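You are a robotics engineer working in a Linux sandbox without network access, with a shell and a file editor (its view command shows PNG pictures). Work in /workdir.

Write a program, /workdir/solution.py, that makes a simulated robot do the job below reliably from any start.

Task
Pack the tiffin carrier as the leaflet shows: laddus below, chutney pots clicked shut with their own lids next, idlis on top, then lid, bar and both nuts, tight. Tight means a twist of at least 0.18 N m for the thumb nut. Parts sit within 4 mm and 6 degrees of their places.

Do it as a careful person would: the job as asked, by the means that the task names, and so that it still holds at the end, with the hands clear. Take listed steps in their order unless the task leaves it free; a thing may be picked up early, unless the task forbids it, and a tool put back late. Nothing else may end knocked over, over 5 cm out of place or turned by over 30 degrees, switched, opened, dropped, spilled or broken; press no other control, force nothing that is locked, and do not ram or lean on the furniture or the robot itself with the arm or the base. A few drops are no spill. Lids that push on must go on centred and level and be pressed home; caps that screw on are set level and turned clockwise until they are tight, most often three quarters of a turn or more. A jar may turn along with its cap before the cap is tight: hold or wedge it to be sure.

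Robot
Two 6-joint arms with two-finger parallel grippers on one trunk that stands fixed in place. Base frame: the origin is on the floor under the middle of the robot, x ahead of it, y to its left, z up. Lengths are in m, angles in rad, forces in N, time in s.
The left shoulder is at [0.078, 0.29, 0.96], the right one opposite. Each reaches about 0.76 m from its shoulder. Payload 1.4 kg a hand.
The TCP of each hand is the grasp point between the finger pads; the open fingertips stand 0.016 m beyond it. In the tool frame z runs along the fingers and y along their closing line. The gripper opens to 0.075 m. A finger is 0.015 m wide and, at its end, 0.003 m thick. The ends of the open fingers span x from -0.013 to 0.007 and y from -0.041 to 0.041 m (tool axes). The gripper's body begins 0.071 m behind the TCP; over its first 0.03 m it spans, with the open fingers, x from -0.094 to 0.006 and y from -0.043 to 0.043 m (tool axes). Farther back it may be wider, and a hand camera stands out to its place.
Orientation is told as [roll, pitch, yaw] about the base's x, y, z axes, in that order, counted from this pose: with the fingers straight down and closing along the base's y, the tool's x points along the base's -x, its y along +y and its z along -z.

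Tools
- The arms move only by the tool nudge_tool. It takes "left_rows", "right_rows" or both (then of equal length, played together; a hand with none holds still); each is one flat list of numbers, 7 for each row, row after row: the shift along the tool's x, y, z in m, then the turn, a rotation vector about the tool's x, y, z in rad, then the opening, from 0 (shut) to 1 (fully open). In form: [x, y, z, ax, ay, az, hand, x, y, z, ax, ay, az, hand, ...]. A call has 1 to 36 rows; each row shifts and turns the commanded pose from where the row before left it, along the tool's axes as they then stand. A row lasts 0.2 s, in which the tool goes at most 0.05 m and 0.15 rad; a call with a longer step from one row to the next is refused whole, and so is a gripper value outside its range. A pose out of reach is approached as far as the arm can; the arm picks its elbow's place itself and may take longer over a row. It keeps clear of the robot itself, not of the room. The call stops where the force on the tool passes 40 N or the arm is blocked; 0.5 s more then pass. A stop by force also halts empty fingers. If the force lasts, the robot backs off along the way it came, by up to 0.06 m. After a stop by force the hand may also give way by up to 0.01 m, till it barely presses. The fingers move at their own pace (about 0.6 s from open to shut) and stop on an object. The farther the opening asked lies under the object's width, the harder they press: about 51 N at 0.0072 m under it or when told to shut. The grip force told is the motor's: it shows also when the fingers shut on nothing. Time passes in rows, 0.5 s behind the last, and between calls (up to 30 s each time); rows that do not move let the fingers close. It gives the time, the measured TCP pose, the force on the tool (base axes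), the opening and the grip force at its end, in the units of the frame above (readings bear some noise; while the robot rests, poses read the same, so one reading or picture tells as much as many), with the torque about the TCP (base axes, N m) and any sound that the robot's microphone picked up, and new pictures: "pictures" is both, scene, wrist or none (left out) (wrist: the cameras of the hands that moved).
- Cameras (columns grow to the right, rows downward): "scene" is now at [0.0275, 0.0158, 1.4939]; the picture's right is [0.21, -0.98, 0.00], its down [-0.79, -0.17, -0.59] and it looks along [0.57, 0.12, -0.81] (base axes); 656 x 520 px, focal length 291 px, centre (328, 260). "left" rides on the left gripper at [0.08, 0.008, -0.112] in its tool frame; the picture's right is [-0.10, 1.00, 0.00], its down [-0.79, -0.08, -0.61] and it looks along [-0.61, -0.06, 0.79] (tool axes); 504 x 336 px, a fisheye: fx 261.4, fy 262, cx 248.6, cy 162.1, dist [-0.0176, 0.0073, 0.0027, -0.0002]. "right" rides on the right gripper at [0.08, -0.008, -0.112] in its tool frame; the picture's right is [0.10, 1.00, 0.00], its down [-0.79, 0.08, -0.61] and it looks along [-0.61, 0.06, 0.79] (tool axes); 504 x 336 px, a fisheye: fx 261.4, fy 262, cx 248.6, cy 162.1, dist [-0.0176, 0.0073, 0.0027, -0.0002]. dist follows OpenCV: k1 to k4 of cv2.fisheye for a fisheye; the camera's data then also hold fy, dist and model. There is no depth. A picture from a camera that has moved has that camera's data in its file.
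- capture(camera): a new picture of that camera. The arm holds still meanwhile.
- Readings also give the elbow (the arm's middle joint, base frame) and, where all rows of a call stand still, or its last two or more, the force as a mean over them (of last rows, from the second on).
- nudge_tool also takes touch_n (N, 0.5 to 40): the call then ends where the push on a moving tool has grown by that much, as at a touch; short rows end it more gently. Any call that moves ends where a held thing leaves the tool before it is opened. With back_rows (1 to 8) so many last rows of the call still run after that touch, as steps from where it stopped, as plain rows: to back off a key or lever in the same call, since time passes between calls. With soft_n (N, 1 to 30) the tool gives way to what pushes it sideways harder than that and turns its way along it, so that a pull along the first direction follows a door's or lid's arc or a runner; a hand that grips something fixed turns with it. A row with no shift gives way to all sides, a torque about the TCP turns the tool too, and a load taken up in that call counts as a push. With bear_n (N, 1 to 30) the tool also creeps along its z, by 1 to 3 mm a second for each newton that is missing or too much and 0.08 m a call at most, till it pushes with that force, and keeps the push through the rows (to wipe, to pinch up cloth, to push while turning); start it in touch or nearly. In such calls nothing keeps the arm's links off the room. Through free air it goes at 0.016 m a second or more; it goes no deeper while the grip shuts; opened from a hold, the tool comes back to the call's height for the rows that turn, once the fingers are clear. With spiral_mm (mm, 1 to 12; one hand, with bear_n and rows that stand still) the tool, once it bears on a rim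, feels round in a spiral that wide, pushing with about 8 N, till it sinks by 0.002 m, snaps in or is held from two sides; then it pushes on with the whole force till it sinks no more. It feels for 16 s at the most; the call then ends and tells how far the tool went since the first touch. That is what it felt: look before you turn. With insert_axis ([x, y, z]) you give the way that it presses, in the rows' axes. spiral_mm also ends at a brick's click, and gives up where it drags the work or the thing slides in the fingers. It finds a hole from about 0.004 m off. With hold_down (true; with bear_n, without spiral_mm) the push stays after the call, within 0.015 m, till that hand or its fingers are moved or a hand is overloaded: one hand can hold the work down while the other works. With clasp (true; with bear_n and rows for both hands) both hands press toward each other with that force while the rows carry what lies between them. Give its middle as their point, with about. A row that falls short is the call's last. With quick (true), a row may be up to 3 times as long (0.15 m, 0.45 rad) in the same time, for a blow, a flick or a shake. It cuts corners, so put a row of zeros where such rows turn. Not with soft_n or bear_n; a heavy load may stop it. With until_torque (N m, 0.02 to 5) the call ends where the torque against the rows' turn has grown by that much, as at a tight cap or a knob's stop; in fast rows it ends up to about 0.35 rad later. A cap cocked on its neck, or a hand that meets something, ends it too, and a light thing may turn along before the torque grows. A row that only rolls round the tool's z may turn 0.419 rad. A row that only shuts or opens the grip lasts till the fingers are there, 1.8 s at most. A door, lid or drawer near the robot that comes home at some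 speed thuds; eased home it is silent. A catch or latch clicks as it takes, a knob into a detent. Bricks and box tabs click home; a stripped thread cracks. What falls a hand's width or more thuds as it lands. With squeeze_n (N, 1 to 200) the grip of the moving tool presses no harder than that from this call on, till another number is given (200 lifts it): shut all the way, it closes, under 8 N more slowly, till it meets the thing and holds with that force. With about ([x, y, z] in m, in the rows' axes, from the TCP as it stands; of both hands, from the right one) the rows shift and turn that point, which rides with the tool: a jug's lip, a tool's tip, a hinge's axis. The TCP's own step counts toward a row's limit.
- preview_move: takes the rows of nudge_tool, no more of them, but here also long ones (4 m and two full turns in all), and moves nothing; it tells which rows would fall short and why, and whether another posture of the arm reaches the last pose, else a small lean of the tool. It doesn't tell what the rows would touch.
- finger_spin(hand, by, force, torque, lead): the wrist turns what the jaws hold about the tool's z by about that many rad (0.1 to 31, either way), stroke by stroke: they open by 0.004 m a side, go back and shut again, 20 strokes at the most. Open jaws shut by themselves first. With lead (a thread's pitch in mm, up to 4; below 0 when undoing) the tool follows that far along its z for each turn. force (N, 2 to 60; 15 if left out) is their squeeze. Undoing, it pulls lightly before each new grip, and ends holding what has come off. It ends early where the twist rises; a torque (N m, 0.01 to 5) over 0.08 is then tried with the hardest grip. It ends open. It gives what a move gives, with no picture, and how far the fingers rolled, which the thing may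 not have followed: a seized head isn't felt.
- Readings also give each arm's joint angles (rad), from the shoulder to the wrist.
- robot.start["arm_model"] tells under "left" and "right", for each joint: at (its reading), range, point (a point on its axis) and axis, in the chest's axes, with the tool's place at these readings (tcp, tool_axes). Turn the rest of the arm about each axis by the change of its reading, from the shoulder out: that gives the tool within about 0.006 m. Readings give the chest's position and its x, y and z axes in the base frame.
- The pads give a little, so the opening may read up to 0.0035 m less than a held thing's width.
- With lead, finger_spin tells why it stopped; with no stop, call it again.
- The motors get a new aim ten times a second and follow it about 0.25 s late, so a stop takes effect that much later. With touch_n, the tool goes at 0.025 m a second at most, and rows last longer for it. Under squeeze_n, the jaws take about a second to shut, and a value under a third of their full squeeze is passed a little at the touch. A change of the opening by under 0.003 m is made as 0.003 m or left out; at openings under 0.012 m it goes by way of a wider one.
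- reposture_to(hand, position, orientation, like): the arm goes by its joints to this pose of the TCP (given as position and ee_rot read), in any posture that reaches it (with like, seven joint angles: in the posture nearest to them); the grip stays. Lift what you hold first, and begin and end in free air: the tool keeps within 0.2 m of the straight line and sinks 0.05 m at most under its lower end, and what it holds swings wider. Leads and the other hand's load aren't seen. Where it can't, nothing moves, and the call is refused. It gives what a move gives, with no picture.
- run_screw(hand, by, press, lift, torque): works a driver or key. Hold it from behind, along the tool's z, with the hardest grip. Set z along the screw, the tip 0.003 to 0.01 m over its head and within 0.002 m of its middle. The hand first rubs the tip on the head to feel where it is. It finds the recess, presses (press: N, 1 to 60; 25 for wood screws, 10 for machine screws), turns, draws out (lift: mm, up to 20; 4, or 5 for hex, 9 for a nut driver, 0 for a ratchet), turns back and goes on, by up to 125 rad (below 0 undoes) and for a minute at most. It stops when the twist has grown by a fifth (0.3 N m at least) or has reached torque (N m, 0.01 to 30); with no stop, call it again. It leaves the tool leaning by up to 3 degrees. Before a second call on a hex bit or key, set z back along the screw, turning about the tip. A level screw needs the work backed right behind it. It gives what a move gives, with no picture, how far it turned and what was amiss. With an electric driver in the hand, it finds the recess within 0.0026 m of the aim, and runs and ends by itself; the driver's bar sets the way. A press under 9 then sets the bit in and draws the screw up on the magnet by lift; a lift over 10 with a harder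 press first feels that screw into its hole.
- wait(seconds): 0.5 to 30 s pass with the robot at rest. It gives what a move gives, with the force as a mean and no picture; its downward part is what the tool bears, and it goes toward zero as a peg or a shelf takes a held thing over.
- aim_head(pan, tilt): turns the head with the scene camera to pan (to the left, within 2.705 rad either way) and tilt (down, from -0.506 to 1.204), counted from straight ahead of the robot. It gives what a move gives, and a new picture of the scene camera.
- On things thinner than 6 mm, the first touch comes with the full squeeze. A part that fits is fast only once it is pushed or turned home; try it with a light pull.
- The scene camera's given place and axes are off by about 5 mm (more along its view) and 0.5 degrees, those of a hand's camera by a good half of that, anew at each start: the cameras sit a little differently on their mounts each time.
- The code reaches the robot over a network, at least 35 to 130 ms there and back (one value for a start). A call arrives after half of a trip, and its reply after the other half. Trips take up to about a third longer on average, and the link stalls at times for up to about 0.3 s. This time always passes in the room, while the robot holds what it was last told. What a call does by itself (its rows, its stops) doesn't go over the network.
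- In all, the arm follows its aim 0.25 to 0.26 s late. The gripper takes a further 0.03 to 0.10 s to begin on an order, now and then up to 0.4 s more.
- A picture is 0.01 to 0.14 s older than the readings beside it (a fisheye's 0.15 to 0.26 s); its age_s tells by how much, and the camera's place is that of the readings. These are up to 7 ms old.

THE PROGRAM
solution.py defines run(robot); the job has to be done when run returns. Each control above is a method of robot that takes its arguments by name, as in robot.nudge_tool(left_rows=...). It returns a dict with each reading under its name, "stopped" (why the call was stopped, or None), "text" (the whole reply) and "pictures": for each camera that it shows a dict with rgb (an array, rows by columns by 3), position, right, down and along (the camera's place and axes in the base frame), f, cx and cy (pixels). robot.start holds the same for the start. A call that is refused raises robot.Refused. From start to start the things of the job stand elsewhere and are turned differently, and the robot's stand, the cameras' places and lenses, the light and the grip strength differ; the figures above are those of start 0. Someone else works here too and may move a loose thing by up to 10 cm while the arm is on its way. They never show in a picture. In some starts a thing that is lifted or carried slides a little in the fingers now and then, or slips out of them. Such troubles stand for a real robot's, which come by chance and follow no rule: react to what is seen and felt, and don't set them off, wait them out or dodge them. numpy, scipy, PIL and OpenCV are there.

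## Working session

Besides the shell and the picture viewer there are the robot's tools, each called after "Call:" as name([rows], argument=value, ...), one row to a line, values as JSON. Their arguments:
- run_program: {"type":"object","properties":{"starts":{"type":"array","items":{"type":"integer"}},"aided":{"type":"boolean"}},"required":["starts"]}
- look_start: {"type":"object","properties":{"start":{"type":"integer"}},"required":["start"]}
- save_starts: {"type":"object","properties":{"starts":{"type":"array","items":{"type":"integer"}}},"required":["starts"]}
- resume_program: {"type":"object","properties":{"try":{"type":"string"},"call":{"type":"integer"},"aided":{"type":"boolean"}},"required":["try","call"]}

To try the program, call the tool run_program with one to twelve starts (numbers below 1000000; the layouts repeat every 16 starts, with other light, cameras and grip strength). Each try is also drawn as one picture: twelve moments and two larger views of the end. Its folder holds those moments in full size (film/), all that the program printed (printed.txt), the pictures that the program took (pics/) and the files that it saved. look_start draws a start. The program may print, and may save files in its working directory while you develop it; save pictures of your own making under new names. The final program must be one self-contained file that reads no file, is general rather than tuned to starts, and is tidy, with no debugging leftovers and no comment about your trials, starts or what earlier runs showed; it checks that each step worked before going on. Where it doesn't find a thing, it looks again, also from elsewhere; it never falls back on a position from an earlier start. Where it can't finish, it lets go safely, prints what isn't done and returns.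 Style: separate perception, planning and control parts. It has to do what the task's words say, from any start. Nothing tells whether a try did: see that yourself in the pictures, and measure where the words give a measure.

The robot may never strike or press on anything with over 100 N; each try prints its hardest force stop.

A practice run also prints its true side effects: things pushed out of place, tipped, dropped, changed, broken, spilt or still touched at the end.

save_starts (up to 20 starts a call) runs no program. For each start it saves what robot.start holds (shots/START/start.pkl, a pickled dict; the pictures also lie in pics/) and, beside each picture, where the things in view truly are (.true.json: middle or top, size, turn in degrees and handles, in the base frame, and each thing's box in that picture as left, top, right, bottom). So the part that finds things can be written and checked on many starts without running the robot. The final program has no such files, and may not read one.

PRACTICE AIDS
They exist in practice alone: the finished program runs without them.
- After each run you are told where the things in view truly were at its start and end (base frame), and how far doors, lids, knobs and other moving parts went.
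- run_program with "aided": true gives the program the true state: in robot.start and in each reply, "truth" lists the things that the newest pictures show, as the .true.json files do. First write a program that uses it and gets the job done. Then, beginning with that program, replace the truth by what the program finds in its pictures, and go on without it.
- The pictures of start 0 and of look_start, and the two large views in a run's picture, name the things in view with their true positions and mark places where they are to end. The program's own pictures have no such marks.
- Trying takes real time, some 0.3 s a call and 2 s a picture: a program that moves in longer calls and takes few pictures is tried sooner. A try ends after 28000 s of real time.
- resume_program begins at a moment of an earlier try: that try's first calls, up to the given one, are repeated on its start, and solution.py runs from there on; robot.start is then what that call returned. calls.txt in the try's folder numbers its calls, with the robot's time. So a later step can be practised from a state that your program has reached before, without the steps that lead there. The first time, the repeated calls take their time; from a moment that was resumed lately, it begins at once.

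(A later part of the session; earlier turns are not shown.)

```bash
cd /workdir && cat src/d_picture.py src/e_world.py
```

```text
# =====================================================================================
# Perception 1: single pictures. Finds the edges of a part and fits its pose to them.
# =====================================================================================

SHADES = {"orange": (0.7, 0.0, -0.7), "pale": (0.0, 0.7, -0.7), "green": (-0.5, 0.8, -0.3),
          "red": (0.8, -0.4, -0.4), "purple": (-0.5, -0.3, 0.8), "dark": (-0.4, -0.3, -0.7)}
SHADE_ROW = {name: i for i, name in enumerate([*SHADES, "steel", "shiny"])}
GLARE_ROW = len(SHADE_ROW)
TRAY_RGB = np.array([105.0, 92.0, 141.0])
HUES = {"purple": (0.13, 0.40), "wood": (0.33, -0.25), "orange": (0.56, -0.85), "red": (0.95, 0.0),
        "green": (-0.45, -0.5), "grey": (0.0, 0.0)}     # log of red and of blue over green
LEAST_CONTRAST = np.array([5.0, 2.5, 3.0, 4.0, 6.0, 7.0, 2.5, 2.5])   # of an edge, for each shade
PIXEL_NOISE = 0.5


def joined(edges):
    points, along, out = (np.vstack([edge[i] for edge in edges]) for i in range(3))
    return points, along, out, np.concatenate([np.full(len(edge[0]), SHADE_ROW[edge[3]]) for edge in edges])


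def hidden(points, eye, cans, margin):
    """Which points cannot be seen from the eye because a can, grown by the margin, is in the way."""
    if len(cans) == 0:
        return np.zeros(len(points), bool)
    d = (eye - points)[:, None]
    o = points[:, None, :2] - cans[:, :2]
    a, b, c = (d[..., :2] ** 2).sum(-1) + 1e-12, (o * d[..., :2]).sum(-1), (o ** 2).sum(-1)

    def crossing(radius):
        root = np.sqrt(np.maximum(b * b - a * (c - np.maximum(radius, 0) ** 2), 0))
        return (-b - root) / a, (-b + root) / a

    rise = np.maximum(d[..., 2], 1e-6)
    first, last = crossing(cans[:, 3] + margin)
    first = np.maximum(np.maximum(first, (cans[:, 4] - margin - points[:, 2:]) / rise), 0)
    last = np.minimum(np.minimum(last, (cans[:, 5] + margin - points[:, 2:]) / rise), 1)
    bore_first, bore_last = crossing(np.where(cans[:, 2] > 0, cans[:, 2] - margin, 0))
    return ((first < last) & ~((first >= bore_first) & (last <= bore_last))).any(1)


def colour_gains(shot):
    """Gains that give the trays their usual colour, and the number of pixels they rest on."""
    rgb = cv2.GaussianBlur(np.asarray(shot["rgb"], np.float32)[..., :3], (0, 0), 1.5)
    r, g, b = np.moveaxis(np.log(rgb + 6), 2, 0)
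    purple = (r + b - 2 * g > 0.3) & (b > r) & (g > 3.5)
    if purple.sum() < 500:
        return np.ones(3), 0
    return TRAY_RGB / np.median(rgb[purple], 0), int(purple.sum())


class Picture:
    def __init__(self, camera, shot, gains):
        self.camera = camera
        self.stated = camera_pose(shot)
        self.focal = np.array([shot["f"], shot.get("fy", shot["f"])], float)
        self.centre = np.array([shot["cx"], shot["cy"]], float)
        self.fisheye = shot.get("dist")
        self.rgb = cv2.GaussianBlur(np.asarray(shot["rgb"], np.float32)[..., :3], (0, 0), 0.7) * np.float32(gains)
        chroma = np.linalg.norm(self.rgb - self.rgb.mean(2, keepdims=True), axis=2)
        level = (self.rgb / np.float32(gains)).mean(2)
        glare = 0.45 * np.log(level + 20) + 0.4 * np.clip((level - 230) / 20, 0, 1)     # px by which bright things swell
        self.shades = np.vstack([self.rgb @ np.float32(v) for v in SHADES.values()] + [-chroma, -chroma, glare])
        self.free = np.zeros(self.rgb.shape[:2], np.uint8)
        self.free[3:-3, 3:-3] = 1
        if self.fisheye is not None:
            v, u = np.indices(self.free.shape)
            self.free[np.hypot(u - self.centre[0], v - self.centre[1]) > self.focal[0]] = 0

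    def lens(self, angle):
        square, k = np.minimum(angle ** 2, 2.5), self.fisheye
        return 1 + square * (k[0] + square * (k[1] + square * (k[2] + square * k[3])))

    def pixel(self, points):
        """Pixels of points that are given in the camera's frame."""
        if self.fisheye is None:
            return points[..., :2] / np.maximum(points[..., 2:], 1e-3) * self.focal + self.centre
        r = np.hypot(points[..., 0], points[..., 1]) + 1e-12
        angle = np.arctan2(r, points[..., 2])
        return points[..., :2] * (angle * self.lens(angle) / r)[..., None] * self.focal + self.centre

    def ray(self, pixels):
        m = (np.asarray(pixels, float) - self.centre) / self.focal
        if self.fisheye is None:
            return unit(np.concatenate([m, np.ones_like(m[..., :1])], -1))
        angle = r = np.linalg.norm(m, axis=-1) + 1e-12
        for _ in range(4):
            angle = r / self.lens(angle)
        return np.concatenate([m * (np.sin(angle) / r)[..., None], np.cos(angle)[..., None]], -1)

    def cover(self, spheres, margin):
        """Marks what lies behind these spheres (camera's frame) as out of sight."""
        distance = np.linalg.norm(spheres[:, :3], axis=1)
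        near = (spheres[:, 2] > 0.25 * distance) & (distance > 1.3 * spheres[:, 3])
        sizes = self.focal[0] * spheres[:, 3] / (distance if self.fisheye is not None else np.abs(spheres[:, 2]) + 1e-6)
        for at, size in zip(self.pixel(spheres[near, :3]), sizes[near]):
            cv2.circle(self.free, (int(round(at[0])), int(round(at[1]))), int(1.05 * size + margin), 0, -1)

    def index(self, pixels):
        return tuple(np.clip(np.round(pixels[..., i]), 0, self.free.shape[1 - i] - 1).astype(int) for i in (1, 0))

    def is_free(self, pixels):
        return self.free[self.index(pixels)] > 0

    def has_colour(self, pixels, colour):
        rgb = self.rgb[self.index(pixels)]
        level, logs = rgb.mean(-1), np.log(rgb + 6)
        hue = logs[..., [0, 2]] - logs[..., 1:2]
        nearest = np.array(list(HUES))[np.linalg.norm(hue[..., None, :] - list(HUES.values()), axis=-1).argmin(-1)]
        if colour == "white":
            return (nearest == "grey") & (level > 115)
        if colour == "black":
            return ((nearest == "grey") | (nearest == "purple")) & (level < 60)
        return nearest == colour

    def line_strength(self, points, across):
        """How clearly a thin line runs through these points (camera's frame)."""
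        at = [self.pixel(points + k * across) for k in (-0.003, -0.0007, 0.0007, 0.003)]
        levels = np.log(np.array([self.rgb[self.index(a)].mean(-1) + 10 for a in at]))
        return np.abs(np.diff(levels, axis=0)).sum(0) - np.abs(levels[0] - levels[3]), self.is_free(at[1])

    def shade_at(self, pixels, rows):
        rows_each = self.free.shape[0]
        v = np.clip(pixels[..., 1], 0, rows_each - 1) + rows * rows_each
        return cv2.remap(self.shades, np.float32(pixels[..., 0]), np.float32(v), cv2.INTER_LINEAR,
                         borderMode=cv2.BORDER_REPLICATE)

    def project_edges(self, points, along, out):
        """Pixels, tangents and outward normals of edge points given in the camera's frame."""
        at = self.pixel(points)
        tangent = unit(self.pixel(points + 1e-4 * along) - at)
        normal = tangent[..., ::-1] * [1, -1]
        normal *= np.sign((normal * (self.pixel(points + 1e-4 * out) - at)).sum(-1, keepdims=True) + 1e-15)
        return at, tangent, normal

    def falls(self, scan, tangent, rows):
        """How fast a shade falls outward along each scan line."""
        profile = sum(self.shade_at(scan + k * tangent[:, None], rows) for k in (-1.2, 0.0, 1.2)) / 3
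        return (profile[:, :-4] - profile[:, 4:]) / 2

    @staticmethod
    def best_peaks(fall, least, steps, weights):
        before, middle, after = fall[:, :-2], fall[:, 1:-1], fall[:, 2:]
        score = np.where((middle >= before) & (middle > after) & (middle > least), middle, 0) * weights
        best = np.arange(len(fall)), score.argmax(1)
        fine = 0.25 * (before - after)[best] / np.minimum((before - 2 * middle + after)[best], -1e-6)
        return steps[best[1]] + fine, score[best] > 0

    def seek_edges(self, at, tangent, normal, rows, reach, lenient=True):
        """How far outward the best edge lies from each pixel, within reach; NaN where there is none.
        If lenient, a step in brightness will do where a coloured part has its own colour behind it."""
        steps = np.arange(-reach - 1.5, reach + 1.6, 0.5)
        scan, steps = at[:, None] + steps[:, None] * normal[:, None], steps[3:-3]
        weights = self.is_free(scan[:, 3:-3]) * np.exp(-0.5 * (steps / reach) ** 2)
        fall, bright = self.falls(scan, tangent, rows[:, None]), 110 * np.abs(self.falls(scan, tangent, GLARE_ROW))
        fall = np.where(rows[:, None] == SHADE_ROW["shiny"], np.hypot(np.maximum(fall, 0), bright), fall)
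        offset, found = self.best_peaks(fall, LEAST_CONTRAST[rows, None], steps, weights)
        grey_offset, on_grey = self.best_peaks(bright, 2.5, steps, weights)
        on_grey &= ~found & ((rows == SHADE_ROW["steel"]) & (reach < 3.6) | (rows < SHADE_ROW["purple"]) & lenient)
        offset, found = np.where(on_grey, grey_offset, offset), found | on_grey
        inner, outer = self.shade_at(at[:, None] + (offset[:, None] + [-2.5, 2.5])[..., None] * normal[:, None], GLARE_ROW).T
        return np.where(found, offset - (inner - outer), np.nan)


def rough_tray_pose(picture, guess, doubt):
    """The pose near a poor guess that has purple inside the tray's rim and wood round it, and its doubt."""
    points, _, out, _ = joined(Tray().outline(None))
    pixels = np.moveaxis(np.indices(picture.free.shape)[::-1], 0, -1)
    signs = (np.float32(picture.has_colour(pixels, "purple")) - picture.has_colour(pixels, "wood")) * picture.free
    dice, best, spread = np.random.default_rng(0), np.zeros(6), 1.5 * doubt
    for margin in (0.024, 0.016, 0.010, 0.007, 0.005, 0.004):
        offs = dice.multivariate_normal(best, spread, 700, check_valid="ignore")
        R = Rotation.from_rotvec(offs[:, 3:]).as_matrix().transpose(0, 2, 1)
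        scores = -0.002 * (offs @ np.linalg.pinv(doubt) * offs).sum(1)
        for k in (-1.0, -0.4, 0.4, 1.0):
            seen = apply(guess, (points + k * margin * out) @ R + offs[:, None, :3])
            scores -= np.sign(k) * signs[picture.index(picture.pixel(seen))].mean(1) / 4
        elite = offs[np.argsort(-scores)[:35]]
        best, spread = elite.mean(0), 1.5 * np.cov(elite.T) + 0.002 * doubt
    return guess @ small_move(best), spread + 0.01 * doubt


class Sighting:
    """The pose of a part in the camera's frame, fitted to its edges in one picture."""

    def __init__(self, picture, part, guess, doubt, shown, lenient=True):
        self.pose, self.support, self.share = guess, 0, 0.0
        self.expected = 0
        reach = None
        while reach != 2.0:
            R = self.pose[:3, :3]
            points, along, out, rows = (a[shown] for a in joined(part.outline(inverse(self.pose)[:3, 3])))
            seen = apply(self.pose, points)
            at, tangent, normal = picture.project_edges(seen, along @ R.T, out @ R.T)
            scale = picture.focal[0] / np.linalg.norm(seen, axis=1)
            if reach is None:
                reach = self.first_reach(points, scale, doubt)
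            else:
                reach = max(0.6 * reach, 2.0)
            free = picture.is_free(at)
            offset = picture.seek_edges(at, tangent, normal, rows, reach, lenient)
            found = free & ~np.isnan(offset)
            self.expected = int(free.sum())
            if found.sum() < 6:
                return
            edge = at[found] + offset[found, None] * normal[found]
            planes = unit(np.cross(picture.ray(edge), along[found] @ R.T))
            planes *= (np.sign((planes * (out[found] @ R.T)).sum(1)) * scale[found])[:, None]
            spacing = np.median(np.linalg.norm(np.diff(at, axis=0), axis=1))
            for width in (reach / 2, reach / 3, max(reach / 5, 0.6)):
                miss = (planes * apply(self.pose, points[found])).sum(1)
                local = planes @ self.pose[:3, :3]
                J = np.c_[local, np.cross(points[found], local)]
                weight = min(spacing / 3, 1.0) / (1 + (miss / (2 * width)) ** 2) ** 2 / max(width * 0.8, PIXEL_NOISE) ** 2
                H, slope = self.information(J, miss, weight, normal[found])
                moved = move_of(inverse(guess) @ self.pose)
                step = doubt @ np.linalg.solve(np.eye(6) + H @ doubt, H @ moved - slope) - moved
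                self.pose = guess @ small_move(moved + step)
        values, axes = np.linalg.eigh(H)
        sure = values > 1e-9 * values[-1]
        self.rows = (axes[:, sure] * np.sqrt(values[sure])).T
        self.rest = -(axes[:, sure] / np.sqrt(values[sure])).T @ (slope + H @ step)
        miss = miss + J @ step
        self.support = int((np.abs(miss - np.clip(np.median(miss), -0.6, 0.6)) < 0.8).sum())
        self.share = self.support / self.expected

    @staticmethod
    def first_reach(points, scale, doubt):
        spread = [np.trace(G @ doubt @ G.T) for G in (np.c_[np.eye(3), -skew(p)] for p in points[::7])]
        return float(np.clip(2.0 * np.sqrt(max(spread)) * np.median(scale), 3.5, 40.0))

    @staticmethod
    def information(J, miss, weight, normals):
        """Normal equations, less what a common bias of the edges or of the shape could explain."""
        bias = np.c_[0.25 * np.ones(len(J)), 0.12 * normals, J * np.r_[[0.00012] * 3, [0.002] * 3]]
        A = np.c_[J, miss]
        cross = A.T @ (bias * weight[:, None])
        M = A.T @ (A * weight[:, None]) - cross @ np.linalg.solve(np.eye(9) + bias.T @ (bias * weight[:, None]), cross.T)
        return M[:6, :6], M[:6, 6]


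# =====================================================================================
# Perception 2: the world. One Kalman filter holds the errors of both arms, of the scene
# camera and of every thing's pose, so each picture calibrates the robot as well.
# =====================================================================================

HANDS = ("left", "right")
CELL = 0.002
GOOD_SHARE = 0.5


def other_hand(hand):
    return HANDS[1 - HANDS.index(hand)]


def on_level(shift, yaw):
    """Spread of a pose that may change only by sliding on a level top."""
    return np.array([shift, shift, 0.0, 0.0, 0.0, yaw])


def all_round(shift, angle):
    return np.array([shift] * 3 + [angle] * 3)


def first_spread(part):
    spread = on_level(0.004, 0.08 if part.period else 0.0)
    spread[2] = LADDU_CUP if isinstance(part, Laddu) else 0.0
    return spread


def placed_cans(cans, T):
    cans = np.array(cans, float).reshape(-1, 6)
    feet = apply(T, cans[:, [0, 1, 4]])
    return np.c_[feet[:, :2], cans[:, 2:4], feet[:, 2], feet[:, 2] + cans[:, 5] - cans[:, 4]]


class Thing:
    def __init__(self, part, T, slot):
        self.part = part
        self.pose = T           # in the holder's tool frame while it is held, else in the base frame
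        self.slot = slot
        self.holder = None
        self.packed = False     # moves along with the frame
        self.done = False       # is where the leaflet wants it
        self.covered = False    # no longer worth looking for
        self.home = T           # where it last stood loose
< truncated lines 286-362 >
...d:
            J[:, self.slots[hand]] = self.arms[hand].sensitivity()
        return J

    def camera_motion(self, picture):
        J = self.hand_motion(picture.camera if picture.camera in HANDS else None)
        last = self.slots[picture.camera].stop
        J[:, last - 6:last] = adjoint(self.camera(picture))
        return J

    def relative_motion(self, thing, motion):
        """How a thing moves (in its own frame) with the state, against something that has this motion."""
        J = adjoint(inverse(self.where(thing))) @ (self.hand_motion(thing.holder) - motion)
        J[:, thing.slot] += np.eye(6)
        return J

    def correct(self, x):
        for hand, arm in self.arms.items():
            arm.errors = arm.errors + x[self.slots[hand]]
        self.scene_error = self.scene_error + x[self.slots["scene"]]
        for thing in self.things:
            thing.pose = thing.pose @ small_move(x[thing.slot])

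    def loosen(self, things, spread, about_pose=None):
        """These things may have moved together by so much, in the axes of a pose (else of the first)."""
        about_pose = self.where(things[0]) if about_pose is None else about_pose
        G = np.zeros((len(self.doubt), 6))
        for thing in things:
            G[thing.slot] = adjoint(inverse(self.where(thing)) @ about_pose) * spread
        self.doubt += G @ G.T

    def group(self, thing):
        return [thing] + [other for other in self.things if thing.packed and other.packed and other is not thing]

    def hand_over(self, thing, holder):
        """Lets a thing ride with a hand, or with the table if the holder is None."""
        T, J = self.where(thing), self.relative_motion(thing, self.hand_motion(holder))
        self.doubt[thing.slot] = J @ self.doubt
        self.doubt[:, thing.slot] = self.doubt @ J.T
        thing.holder = holder
        thing.pose = inverse(self.arms[holder].tool()) @ T if holder else T

    def put(self, thing, T, spread, on=None):
        """Sets a thing's pose (base frame) afresh; if it rests on another, it shares that one's doubt."""
        thing.pose, thing.holder, thing.lost = T, None, False
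        thing.packed, thing.done = bool(on) or isinstance(thing.part, Frame), False
        J = np.zeros((6, len(self.doubt)))
        if on:
            J[:, on.slot] = adjoint(inverse(T) @ on.pose)
        self.doubt[thing.slot] = J @ self.doubt
        self.doubt[:, thing.slot] = self.doubt @ J.T
        self.doubt[thing.slot, thing.slot] += np.diag(spread ** 2)

    def set_down(self, thing):
        """A thing has come to stand level on the table or a tray, about under where it left the hand."""
        T = self.where(thing)
        self.put(thing, flat_pose(*T[:2, 3], self.ground(T[:3, 3]), yaw_of(T)), first_spread(thing.part))

    def let_drift(self):
        """What the arm models do not explain changes as the arms move."""
        for hand, arm in self.arms.items():
            keep = 0.98 * np.exp(-np.linalg.norm((arm.q - self.last_q[hand]) * [3, 3, 3, 2, 2, 1]))
            index = np.arange(len(self.doubt))[self.slots[hand]][ArmModel.DRIFT]
            arm.errors[ArmModel.DRIFT] *= keep
            self.doubt[index] *= keep
            self.doubt[:, index] *= keep
            self.doubt[index, index] += (1 - keep ** 2) * ArmModel.DRIFT_SPREAD ** 2
            self.last_q[hand] = arm.q

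    # ---- pictures ----

    def develop(self, camera, shot):
        """Makes a picture of a shot: colours balanced, the robot masked out."""
        (old, weight), (new, count) = self.gains[camera], colour_gains(shot)
        if count:
            self.gains[camera] = (old * weight + new * count) / (weight + count), weight + count
        picture = Picture(camera, shot, self.gains[camera][0])
        self.let_drift()
        to_camera = inverse(self.camera(picture))
        for hand, arm in self.arms.items():
            if hand == camera:
                picture.cover(carried(to_camera @ arm.tool(), hand_spheres(arm.opening)[:-len(CAMERA_BOOM)]), 4)
            else:
                picture.cover(carried(to_camera, arm.spheres()), 5)
        return picture

    def shown(self, picture, part, T, without):
        """Which points of a part's outline are in plain view at this pose."""
        camera = self.camera(picture)
        eye = apply(inverse(T), camera[:3, 3])
        points = joined(part.outline(eye))[0]
        seen = apply(inverse(camera) @ T, points)
        shown = (seen[:, 2] > 0.02) & (np.linalg.norm(seen, axis=1) < (1.5 if picture.camera == "scene" else 0.55))
        if (shown & picture.is_free(picture.pixel(seen))).sum() < 8:
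            return np.zeros(len(points), bool)
        if part.period:
            shown &= ~hidden(points, eye, np.array(part.cans()), -0.0007)
        return shown & ~hidden(apply(T, points) + 0.0015 * EZ, camera[:3, 3], self.cans(without), 0.001)

    def observe(self, picture, tries=1):
        """Fits every known thing in the picture, the surest first, and learns from each."""
        for thing in sorted(self.things, key=lambda t: (t.holder != picture.camera, -t.part.radius)):
            thing.sight = "unseen"
            if not (thing.covered or thing.lost):
                self.track(picture, thing, tries)

    def track(self, picture, thing, tries=1):
        shown = self.shown(picture, thing.part, self.where(thing), [thing])
        if not shown.any():
            return
        J = self.relative_motion(thing, self.camera_motion(picture))
        doubt = J @ self.doubt @ J.T + np.diag(on_level(0.001, 0.015 if thing.part.period else 0.0) ** 2)
        guess = inverse(self.camera(picture)) @ self.where(thing)
        if isinstance(thing.part, Tray) and np.trace(doubt[:3, :3]) > 0.005 ** 2:
            guess, doubt = rough_tray_pose(picture, guess, doubt)
        best, dice = None, np.random.default_rng(0)
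        for attempt in range(tries):
            off = dice.multivariate_normal(np.zeros(6), doubt, check_valid="ignore") * (attempt > 0)
            sighting = Sighting(picture, thing.part, guess @ small_move(off), doubt, shown)
            if best is None or sighting.support > best.support:
                best = sighting
            if best.share > 0.8:
                break
        thing.share, thing.sight = best.share, "unseen"
        if best.expected < max(12, 0.2 * len(shown)):
            return
        if best.share >= GOOD_SHARE:
            thing.sight = "seen"
            thing.credit += 1
            self.fuse(picture, thing, best)
        elif best.share < 0.35:
            thing.sight = "missed"
            thing.credit -= 1

    def regain(self, picture, thing, spread, about_pose=None):
        """Looks for a thing in a wider range round where it should be."""
        before, sight, share = self.state(), thing.sight, thing.share
        self.loosen([thing], spread, about_pose)
        self.track(picture, thing, 10)
        if thing.sight != "seen" or thing.share < share + 0.05:
            self.restore(before)
            thing.sight, thing.share = sight, share

    def fuse(self, picture, thing, sighting):
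        def linearised():
            miss = move_of(inverse(self.where(thing)) @ self.camera(picture) @ sighting.pose)
            H = sighting.rows @ self.relative_motion(thing, self.camera_motion(picture))
            return sighting.rows @ miss + sighting.rest, H, H @ self.doubt @ H.T + np.eye(len(H))

        miss, H, S = linearised()
        if miss @ np.linalg.solve(S, miss) > 30:
            if thing.holder:
                self.loosen([thing], all_round(0.002, 0.04))
            elif thing.packed:
                self.loosen(self.group(thing), on_level(0.002, 0.02))
                self.loosen([thing], all_round(0.0005, 0.005) * (not isinstance(thing.part, Frame)))
            elif not isinstance(thing.part, Tray):
                self.loosen([thing], on_level(0.003, 0.03 if thing.part.period else 0.0))
            miss, H, S = linearised()
        noise = max(1.0, miss @ np.linalg.solve(S, miss) / 12)
        x = np.zeros(len(self.doubt))
        for _ in range(2):
            miss, H, S = linearised()
            gain = np.linalg.solve(S + (noise ** 2 - 1) * np.eye(len(H)), H @ self.doubt).T
            step = gain @ (miss + H @ x) - x
            self.correct(step)
            x += step
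        self.doubt -= gain @ H @ self.doubt
        self.doubt = (self.doubt + self.doubt.T) / 2

    # ---- finding things afresh ----

    def top_view(self, picture, colour, centre, half):
        """Cells on a level through the centre: their places, which have the colour, which are in view."""
        ticks = np.arange(-half, half, CELL)
        places = (grid(ticks, ticks, [0.0]) + centre).reshape(len(ticks), len(ticks), 3)
        seen = apply(inverse(self.camera(picture)), places)
        at = picture.pixel(seen)
        free = picture.is_free(at) & (seen[..., 2] > 0.02)
        return places, np.float32(free & picture.has_colour(at, colour)), np.float32(free)

    def find_trays(self, picture):
        """Poses of the trays that show in the picture."""
        places, purple, _ = self.top_view(picture, "purple", np.array([0.55, 0.0, TABLE_Z + TRAY_RIM]), 0.85)
        purple = cv2.morphologyEx(np.uint8(purple), cv2.MORPH_OPEN, np.ones((3, 3), np.uint8))
        labels, count = ndimage.label(ndimage.binary_closing(purple, iterations=3))
        poses = []
        for label in range(1, count + 1):
            points = np.float32(places[labels == label][:, :2])
            if len(points) * CELL ** 2 > 0.025:
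                (x, y), size, angle = cv2.minAreaRect(points)
                if 0.27 < min(size) and max(size) < 0.38:
                    poses.append(flat_pose(x, y, TABLE_Z, wrap(np.radians(angle), np.pi / 2)))
        return poses

    def patches(self, picture, part, centre, half):
        """Places and turns at which a patch of the part's colour has about its shape, the best first."""
        places, coloured, free = self.top_view(picture, part.colour, centre + EZ * part.face, half + 0.09)
        cans = np.array(part.cans(), float)
        size = int((np.abs(cans[:, 0]) + cans[:, 3]).max() / CELL) + 6
        cells = grid(*[np.arange(-size, size + 1) * CELL] * 2, [0.0])
        yaws = np.arange(0, part.period, np.pi / 18) if part.period else [0.0]
        scores = []
        for yaw in yaws:
            local = cells @ turn(EZ * yaw)
            outside = (np.linalg.norm(local[:, None, :2] - cans[:, :2], axis=2) - cans[:, 3]).min(1)
            score = 0.0
            for sign, kernel in ((1, (outside < 0) & (outside > -0.025)), (-1, (outside > 0.003) & (outside < 0.011))):
                kernel = np.float32(kernel.reshape(2 * size + 1, -1)) / kernel.sum()
                score += sign * cv2.filter2D(coloured, -1, kernel) / np.maximum(cv2.filter2D(free, -1, kernel), 0.6)
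            scores.append(score)
        best = np.max(scores, 0)
        near = np.abs(places - centre)[..., :2].max(-1) < half
        peaks = np.argwhere(near & (best > 0.22) & (best >= ndimage.maximum_filter(best, 11)))
        peaks = sorted(map(tuple, peaks), key=lambda cell: -best[cell])[:10]
        return [(places[cell], yaws[np.argmax([score[cell] for score in scores])]) for cell in peaks]

    def is_vacant(self, part, T):
        return not any(self.overlaps(part, T, other.part, other.pose) for other in self.things
                       if not (other.lost or other.holder))

    def find(self, picture, part, centre, half, level=None):
        """Poses at which a part that is not yet known shows near a place, the clearest first."""
        level_at = self.ground if level is None else lambda point: level
        found = []
        for place, yaw in self.patches(picture, part, np.r_[centre[:2], level_at(centre)], half):
            T = flat_pose(*place[:2], level_at(place), yaw)
            if not self.is_vacant(part, T):
                continue
            camera, shown = self.camera(picture), self.shown(picture, part, T, [])
            if shown.sum() < 0.4 * len(shown):
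                continue
            doubt = np.diag(np.array([0.004, 0.004, 0.001, 0.004, 0.004, 0.1 if part.period else 0.0]) ** 2)
            sighting = Sighting(picture, part, inverse(camera) @ T, doubt, shown, lenient=False)
            if sighting.share > 0.6 and sighting.expected > 0.4 * len(shown):
                T = camera @ sighting.pose
                found.append((sighting.support, flat_pose(*T[:2, 3], level_at(place), yaw_of(T))))
        return [T for _, T in sorted(found, key=lambda pair: -pair[0])]

    def refind(self, picture, thing, half=0.13, centre=None):
        """Looks for a thing that may have been moved; the carrier moves as a whole."""
        carrying, old = thing.packed and thing.part.period, thing.pose
        group = self.group(thing) if carrying else [thing]
        for member in group:
            member.lost = True
        found = self.find(picture, thing.part, old[:3, 3] if centre is None else centre, half,
                          old[2, 3] if carrying else None)
        for member in group:
            member.lost = False
        if found:
            new = min(found[0] @ thing.part.turns(), key=lambda T: gap(T, old)[1])
            if carrying:
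                for member in group:
                    member.pose = new @ inverse(old) @ member.pose
                self.loosen(group, first_spread(thing.part))
            else:
                self.put(thing, new, first_spread(thing.part))
            self.track(picture, thing)
        return bool(found)

    @staticmethod
    def overlaps(part, T, other, other_T):
        if isinstance(other, Tray) or not -other.height + 0.005 < other_T[2, 3] - T[2, 3] < part.height - 0.005:
            return False
        return any(np.linalg.norm((apply(other_T, [x, y, 0]) - T[:3, 3])[:2]) < 0.8 * (r + part.radius)
                   for x, y, _, r, _, _ in other.cans() if not (other.height > part.height + 0.01 and r > 0.05
                                                                and T[2, 3] > other_T[2, 3] + 0.001))

    def seat_evidence(self, picture, tin):
        """Positive where a tin shows the two seats of the pots, negative where it shows dividers."""
        T = inverse(self.camera(picture)) @ self.where(tin)
        eye = inverse(T)[:3, 3]
        seats = [ring(np.array([s * SEAT_X, 0, SEAT_H]), SEAT_R, "steel", 40) for s in (1, -1)]
        walls = [line(-0.05 * a + EZ * DIVIDER_H, 0.05 * a + EZ * DIVIDER_H, b, "steel", 40) for a, b in ((EX, EY), (EY, EX))]
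        means = []
        for points, _, out, _ in (joined(seats), joined(walls)):
            strength, free = picture.line_strength(apply(T, points), out @ T[:3, :3].T)
            free &= ~hidden(points, eye, np.array(tin.part.cans()), 0.001)
            if free.sum() < 20:
                return 0.0
            means.append(np.median(strength[free]))
        return float(means[0] - means[1])
```

```bash
cd /workdir && cat src/f_plan.py
```

```text
# =====================================================================================
# Planning: room for the hand, ways between poses, viewpoints, and how to hold things.
# A hand pose is planned as x, y, z, roll, pitch, yaw (see hand_pose).
# =====================================================================================

AMPLE_ROOM = 0.03
HOVER = 0.035           # a hand stops this far above a thing to look at it
ARM_LENGTH = 0.3        # weighs a turn of the hand against a shift
STROKE_STEP = 0.05
TRUNK_FRONT, TRUNK_TOP = 0.10, 1.0
SIDE_ROOM = {"left": 0.25, "right": 0.10}   # how far past the outer edge of the trays an arm may swing
BACK_ROOM = 0.07                            # and how far past their far edge


def spheres_round(cans):
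    """Small spheres along the lower and upper edges of cans."""
    rings = [ring(np.array([x, y, z]), r - 0.002, "", max(6, int(r / 0.0016)))[0]
             for x, y, _, r, bottom, top in cans for z in {bottom + 0.002, max(top - 0.002, bottom + 0.002)}]
    points = np.vstack(rings)
    return np.c_[points, np.full(len(points), 0.002)]


def distance_to_cans(spheres, cans):
    """Least gap between each set of spheres and the cans, which count as standing on the table."""
    flat = np.float32(spheres.reshape(-1, 4))
    gaps = np.full(len(flat), AMPLE_ROOM, np.float32)
    index = np.arange(len(flat))
    x, y, z, r = flat.T
    for cx, cy, inner, outer, _, top in np.float32(cans[np.argsort(-cans[:, 5])]):
        low = z - r < top + AMPLE_ROOM
        if not low.all():
            index, x, y, z, r = (a[low] for a in (index, x, y, z, r))
        rho = np.sqrt((x - cx) ** 2 + (y - cy) ** 2)
        near = np.flatnonzero(rho - r < outer + AMPLE_ROOM)
        side = np.maximum(rho[near] - outer, inner - rho[near] if inner > 0 else -1)
        above = z[near] - top
        here = np.hypot(np.maximum(side, 0), np.maximum(above, 0)) + np.minimum(np.maximum(side, above), 0) - r[near]
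        gaps[index[near]] = np.minimum(gaps[index[near]], here)
    return gaps.reshape(spheres.shape[:-1]).min(-1)


def screened(points, eye, spheres):
    """Which points lie behind a sphere, seen from the eye."""
    rays, centres = unit(points - eye), spheres[:, :3] - eye
    along = np.clip(rays @ centres.T, 0, np.linalg.norm(points - eye, axis=1)[:, None])
    return ((centres ** 2).sum(1) - 2 * along * (rays @ centres.T) + along ** 2 < (spheres[:, 3] + 0.004) ** 2).any(1)


def path_length(way):
    steps = np.diff(way, axis=-2)
    return np.maximum(np.linalg.norm(steps[..., :3], axis=-1), ARM_LENGTH * np.linalg.norm(steps[..., 3:], axis=-1))


def subdivided(way, parts):
    t = (np.arange(parts) / parts)[:, None]
    legs = way[..., :-1, None, :] * (1 - t) + way[..., 1:, None, :] * t
    return np.concatenate([legs.reshape(way.shape[:-2] + (-1, 6)), way[..., -1:, :]], -2)


class Goal:
    """A place for a thing, on another thing or else in the base frame; it is reached from this far above."""

    def __init__(self, base, offset, lift, cost=0.0):
        self.base, self.offset, self.lift, self.cost = base, offset, lift, cost

    @property
    def pose(self):
        return self.base.pose @ self.offset if self.base else self.offset

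    def moved(self, by):
        return Goal(self.base, self.offset @ by, self.lift, self.cost)

    def above(self, height):
        return self.pose @ pose(p=EZ * height)


class Planner:
    def __init__(self, world):
        self.world = world
        self.unknown_top = TABLE_Z + ROD_TOP     # things not found yet may stand this high
        self.dice = np.random.default_rng(0)

    def load(self, hand):
        """Spheres round what the hand holds, in its tool frame."""
        held = [thing for thing in self.world.things if thing.holder == hand]
        return np.vstack([np.zeros((0, 4))] + [carried(t.pose, spheres_round(t.part.cans())) for t in held])

    def obstacles(self, hand, without=()):
        world = self.world
        without = [*without] + [thing for thing in world.things if thing.holder == hand]
        cans = [world.cans(without)] + [placed_cans(thing.part.fittings(), thing.pose) for thing in world.things
                                        if thing.packed and thing not in without]
        x, y = np.linspace(-1, 1, 21) * (TRAY_HALF_X - 0.006), np.linspace(-1, 1, 21) * (TRAY_HALF_Y - 0.006)
        rim = np.vstack([grid(x, y[[0, -1]], [0]), grid(x[[0, -1]], y, [0])])
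        for tray in world.all(Tray):
            cans.append(np.c_[apply(tray.pose, rim)[:, :2], np.tile([0, 0.008, 0, TABLE_Z + TRAY_RIM - 0.004], (len(rim), 1))])
        cans.append([[*arm.kin.shoulder[:2], 0, 0.055, 0, 1.05] for arm in world.arms.values()])
        return np.vstack(cans)

    def room(self, hand, T, opening, cans, load=np.zeros((0, 4))):
        """For each of a stack of hand poses: the least gap to anything, and the joints' slack."""
        arm = self.world.arms[hand]
        q = arm.solve(T)
        slack, gaps = arm.kin.slack(q), np.full(T.shape[:-2], -AMPLE_ROOM)
        reached = slack > -0.2
        own = carried(T[reached], np.vstack([hand_spheres(opening), load]))
        links = arm.link_spheres(q[reached])
        lowest = (own[..., 2] - own[..., 3]).min(-1)
        over_table = lowest - self.unknown_top
        over_table = np.where((self.unknown_top > TABLE_Z) | (over_table < 0), over_table, 3 * over_table)
        trunk = (np.maximum(own[..., 0] - TRUNK_FRONT, own[..., 2] - TRUNK_TOP) - own[..., 3]).min(-1)
        whole = np.concatenate([own[:, ::6], own[:, -len(load) - 12:], links], 1)
        gaps[reached] = np.min([distance_to_cans(own, cans), distance_to_cans(links[:, 9:], cans), over_table, trunk,
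                                self.inside_bounds(whole), self.from_other_arm(hand, whole)], 0)
        return gaps, slack

    def inside_bounds(self, spheres):
        trays = np.array([tray.pose[:2, 3] for tray in self.world.all(Tray)])
        if len(trays) < 2:
            return np.full(len(spheres), AMPLE_ROOM)
        x, y, z, r = np.moveaxis(spheres, -1, 0)
        left = trays[:, 1].max() + TRAY_HALF_Y + SIDE_ROOM["left"] - y
        right = y - (trays[:, 1].min() - TRAY_HALF_Y - SIDE_ROOM["right"])
        back = trays[:, 0].max() + TRAY_HALF_X + BACK_ROOM - x
        return (np.minimum(np.minimum(left, right), back) - r).min(-1) + 0.02

    def from_other_arm(self, hand, spheres):
        other = self.world.arms[other_hand(hand)].spheres()
        other = np.vstack([other[:-30:5], other[-30:]])
        gaps = np.full(len(spheres), AMPLE_ROOM)
        near = np.flatnonzero(np.abs(spheres[..., 1, None] - np.percentile(other[:, 1], [0, 50, 100])).min((1, 2)) < 0.14)
        for chunk in np.array_split(near, len(near) // 200 + 1):
            part = spheres[chunk]
            squares = ((part[..., :3] ** 2).sum(-1)[..., None] + (other[:, :3] ** 2).sum(-1)
                       - 2 * part[..., :3] @ other[:, :3].T)
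            gaps[chunk] = (np.sqrt(np.abs(squares)) - part[..., 3:] - other[:, 3]).min((1, 2), initial=1.0) - 0.01
        return gaps

    def route(self, hand, goal, opening):
        """Corners of a clear way from where the hand is to the goal; a load is kept about level."""
        ends = np.array([hand_coordinates(self.world.arms[hand].tool()), hand_coordinates(goal)])
        cans, load = self.obstacles(hand), self.load(hand)
        end_gaps, end_slack = self.room(hand, hand_pose(ends), opening, cans, load)
        if end_slack[1] < -0.02:
            raise Setback(f"the {hand} hand cannot reach that far")
        end_slack = np.maximum(end_slack, -0.05)

        def fault(ways, parts):
            poses = subdivided(ways, parts)
            gaps, slack = self.room(hand, hand_pose(poses), opening, cans, load)
            away = [np.linalg.norm(poses[..., :3] - end[:3], axis=-1) for end in ends]
            wanted = np.minimum(np.minimum(*(g - 0.002 + 0.2 * d for g, d in zip(end_gaps, away))), 0.018)
            return np.maximum((wanted - gaps).max(-1), 0) + 0.4 * np.maximum(min(0.06, *end_slack) - 0.005 - slack.min(-1), 0)

        if fault(ends[None], 30)[0] == 0:
            return ends
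        middle = ends + [[0.15], [-0.15]] * (ends[1] - ends[0]) + [0, 0, 0.03, 0, 0, 0]
        spread = np.tile([0.06, 0.05, 0.05, 0.0, 0.05 if len(load) else 0.2, 0.3], (2, 1))
        best, least = None, np.inf
        for round_ in range(9):
            corners = middle + spread * self.dice.normal(size=(50, 2, 6)) * self.dice.uniform(0.2, 1.2, (50, 1, 1))
            ways = np.concatenate([np.tile(ends[:1], (50, 1, 1)), corners, np.tile(ends[1:], (50, 1, 1))], 1)
            faults = fault(ways, 10)
            costs = 40 * faults + path_length(ways).sum(-1)
            order = np.argsort(costs)
            if costs[order[0]] < least:
                best, least, left_over = ways[order[0]], costs[order[0]], faults[order[0]]
            if left_over == 0 and round_ >= 1:
                break
            middle, spread = (best[1:3] + corners[order[:5]].mean(0)) / 2, spread * 0.85
        if left_over > 0.008:
            raise Setback(f"the {hand} hand finds no clear way")
        return best

    def timed(self, hand, way, opening, pace):
        """One pose for each row: slow where there is little room and toward the ends."""
        dense = subdivided(way, 24)
        along = np.r_[0, np.cumsum(path_length(dense))]
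        gaps = self.room(hand, hand_pose(dense), opening, self.obstacles(hand), self.load(hand))[0]
        limits = np.clip(gaps, min(0.006, pace), pace)
        limits = (limits + 0.4 * np.abs(along[:, None] - along)).min(1)
        marks = [0.0]
        while marks[-1] < along[-1]:
            ease = min(0.004 + 0.7 * marks[-1], 0.0012 + 0.55 * (along[-1] - marks[-1]))
            marks.append(min(marks[-1] + min(np.interp(marks[-1], along, limits), ease), along[-1]))
        return hand_pose(np.array([np.interp(marks[1:] or [0.0], along, column) for column in dense.T]).T)

    def poses_facing(self, hand, point, distances, opening, n=1200):
        """Hand poses with room round them, drawn at random, from which its camera looks toward a point."""
        arm, draw = self.world.arms[hand], self.dice.uniform
        outward = bearing(point - arm.kin.shoulder)
        R = (about(2, outward + draw(-0.4, 0.4, n)) @ about(1, -draw(-0.2, 0.6, n))
             @ about(0, draw(-0.25, 0.25, n)) @ about(2, draw(-1.3, 1.3, n)) @ FINGERS_DOWN)
        rays = unit([-0.33, 0, 0.94]) * draw(*distances, (n, 1))
        T = np.tile(np.eye(4), (n, 1, 1))
        T[:, :3, :3] = R
        T[:, :3, 3] = point - (R @ (arm.mount()[:3, 3] + rays)[..., None])[..., 0]
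        T = T[(arm.slack(T) > 0.1) & ((R @ unit(rays)[..., None])[:, 2, 0] < -0.35)]
        return T[self.room(hand, T, opening, self.obstacles(hand), self.load(hand))[0] > 0.025]

    def clearest(self, hand, T, things, opening):
        """Of a stack of hand poses, the one with room round it from which most of these things show."""
        world, arm = self.world, self.world.arms[hand]
        if len(T) == 0:
            return None
        gaps, slack = self.room(hand, T, opening, self.obstacles(hand), self.load(hand))
        held = [thing for thing in world.things if thing.holder == hand]
        standing = world.cans(held + [thing for thing in things if not thing.part.period])

        def shown(tool):
            camera, count = tool @ arm.mount(), 0
            spheres = carried(tool, hand_spheres(opening)[:-len(CAMERA_BOOM)])
            cans = np.vstack([standing] + [placed_cans(thing.part.cans(), tool @ thing.pose) for thing in held])
            for thing in things:
                points = apply(thing.pose, joined(thing.part.outline(apply(inverse(thing.pose), camera[:3, 3])))[0])
                count += ((np.abs(unit(apply(inverse(camera), points))[:, :2]) < (0.75, 0.55)).all(1)
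                          & ~screened(points, camera[:3, 3], spheres)
                          & ~hidden(points + 0.001 * EZ, camera[:3, 3], cans, -0.0007)).sum()
            return count

        return max(T[(gaps > 0.012) & (slack > 0.05)], key=shown, default=None)

    def viewpoints(self, hand, point, distances, count, opening=MAX_OPENING):
        """Hand poses, as unlike each other as may be, from which its camera has a point in plain view."""
        arm, T = self.world.arms[hand], self.poses_facing(hand, point, distances, opening)
        if len(T) == 0:
            return []
        q = arm.solve(T) * [2, 2, 2, 1.5, 1.5, 0.7]
        chosen = [np.linalg.norm(q - np.median(q, 0), axis=1).argmin()]
        while len(chosen) < count:
            chosen.append(np.linalg.norm(q[:, None] - q[chosen], axis=2).min(1).argmax())
        tour = chosen[:1]
        while set(chosen) - set(tour):
            tour.append(min(set(chosen) - set(tour), key=lambda i: np.linalg.norm(q[i] - q[tour[-1]])))
        return list(T[tour])

    def ease(self, hand, T, opening, cans, lift, lean=0.1):
        """How well poses suit the hand, as a gap in m: room round it, and reach there and lifted, where it may lean."""
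        arm = self.world.arms[hand]
        raised = T.copy()
        raised[..., 2, 3] += lift
        q = arm.solve(T)
        ease = 0.1 * np.minimum(arm.kin.slack(q), arm.slack(raised) + 0.02 + lean) - 0.001
        fit = ease > 0
        ease[fit] = np.minimum(ease[fit], self.room(hand, T[fit], opening, cans)[0])
        ease[~fit] -= 0.01
        awkward = 0.0003 * np.nan_to_num(4 * q[..., 4] ** 2 + q[..., 5] ** 2) + 0.014 * (1 + T[..., 2, 2])
        return np.minimum(ease, 0.009 + 0.1 * ease) - awkward * np.clip(ease / 0.01, 0.2, 1.0)

    def goal_ease(self, hand, part, goal, holds, without=()):
        """Ease of each hold at a goal, for each turn of the part."""
        T = goal.pose @ part.turns()[:, None] @ holds
        cans, lean = self.obstacles(hand, without), 0.0 if part.hole is not None else 0.1
        return self.ease(hand, T, part.width + part.release, cans, goal.lift, lean) - goal.cost

    def best_hold(self, hand, things, goals):
        """The ease, the thing and the hold (in its frame) that suit the hand best for one of the goals."""
        part, choices = things[0].part, []
        holds, turns = part.holds(), part.turns()
        at_goal = np.max([self.goal_ease(hand, part, goal, holds, things).max(0) for goal in goals], 0)
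        for thing in things:
            at_start = self.ease(hand, thing.pose @ turns[:, None] @ holds, thing.opening, self.obstacles(hand, [thing]), HOVER)
            ease = -0.003 * np.logaddexp(-at_start.max(0) / 0.003, -at_goal / 0.003)
            best = ease.argmax()
            choices.append((ease[best], thing, turns[at_start[:, best].argmax()] @ holds[best]))
        return max(choices, key=lambda choice: choice[0])

    def best_push(self, hand, top, without):
        """The pose of the shut hand that has its fingertips' corner on a point, to push it down."""
        T = hand_pose(grid([top[0]], [top[1]], [top[2]], [0], [-0.2, -0.3, -0.4], np.arange(24) * np.pi / 12))
        T = T @ pose(p=-FINGERTIP[0])
        return T[self.ease(hand, T, 0.0, self.obstacles(hand, without), HOVER).argmax()]

    def holds_round(self, hand, nut, opening):
        """For each lean of the hand: its holds on a nut, turned step by step, and at which of them it has room."""
        place, cans = nut.pose[:3, 3], self.obstacles(hand, [nut])
        outward = bearing(place - self.world.arms[hand].kin.shoulder)
        turns = np.array([flat_pose(*place, outward + yaw) for yaw in np.arange(-1.7, 1.71, STROKE_STEP)])
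        for hold in nut.part.turning_holds():
            gaps, slack = self.room(hand, turns @ hold, opening, cans)
            yield inverse(nut.pose) @ turns @ hold, (gaps > 0.002) & (slack > 0.12)

    def stroke(self, hand, nut, opening, most):
        """The hold from which a hand can turn a nut clockwise the farthest, and by what angle."""
        strokes = []
        for holds, fit in self.holds_round(hand, nut, opening):
            runs = ndimage.label(fit)[0]
            longest = np.flatnonzero(runs == np.bincount(runs, fit).argmax())
            steps = min(len(longest) - 1, round(most / STROKE_STEP)) * fit.any()
            strokes.append((holds[longest[(len(longest) + steps) // 2]], steps * STROKE_STEP))
        hold, angle = max(strokes, key=lambda stroke: min(stroke[1], 2.5))
        if angle < 0.4:
            raise Setback(f"the {hand} hand has no room to turn the nut")
        return hold, angle

    def steadying_hold(self, hand, nut, opening, away_from):
        """The hold on a nut that leaves the most room over another place."""
        holds = np.vstack([holds[fit] for holds, fit in self.holds_round(hand, nut, opening)])
        if len(holds) == 0:
            raise Setback(f"the {hand} hand has no room to hold the nut")
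        spheres = carried(nut.pose @ holds, hand_spheres(opening))
        room = (np.linalg.norm(spheres[..., :2] - away_from[:2], axis=-1) - spheres[..., 3]).min(-1)
        return holds[(np.minimum(room, 0.09) + 0.02 * self.world.arms[hand].slack(nut.pose @ holds)).argmax()]

    def best_goal(self, hand, thing, goals):
        """The goal for a held thing, and its turn there, that suit the hand best."""
        ease = np.array([self.goal_ease(hand, thing.part, goal, inverse(thing.pose)[None])[:, 0] for goal in goals])
        i, j = np.unravel_index(ease.argmax(), ease.shape)
        return goals[i].moved(thing.part.turns()[j])
```

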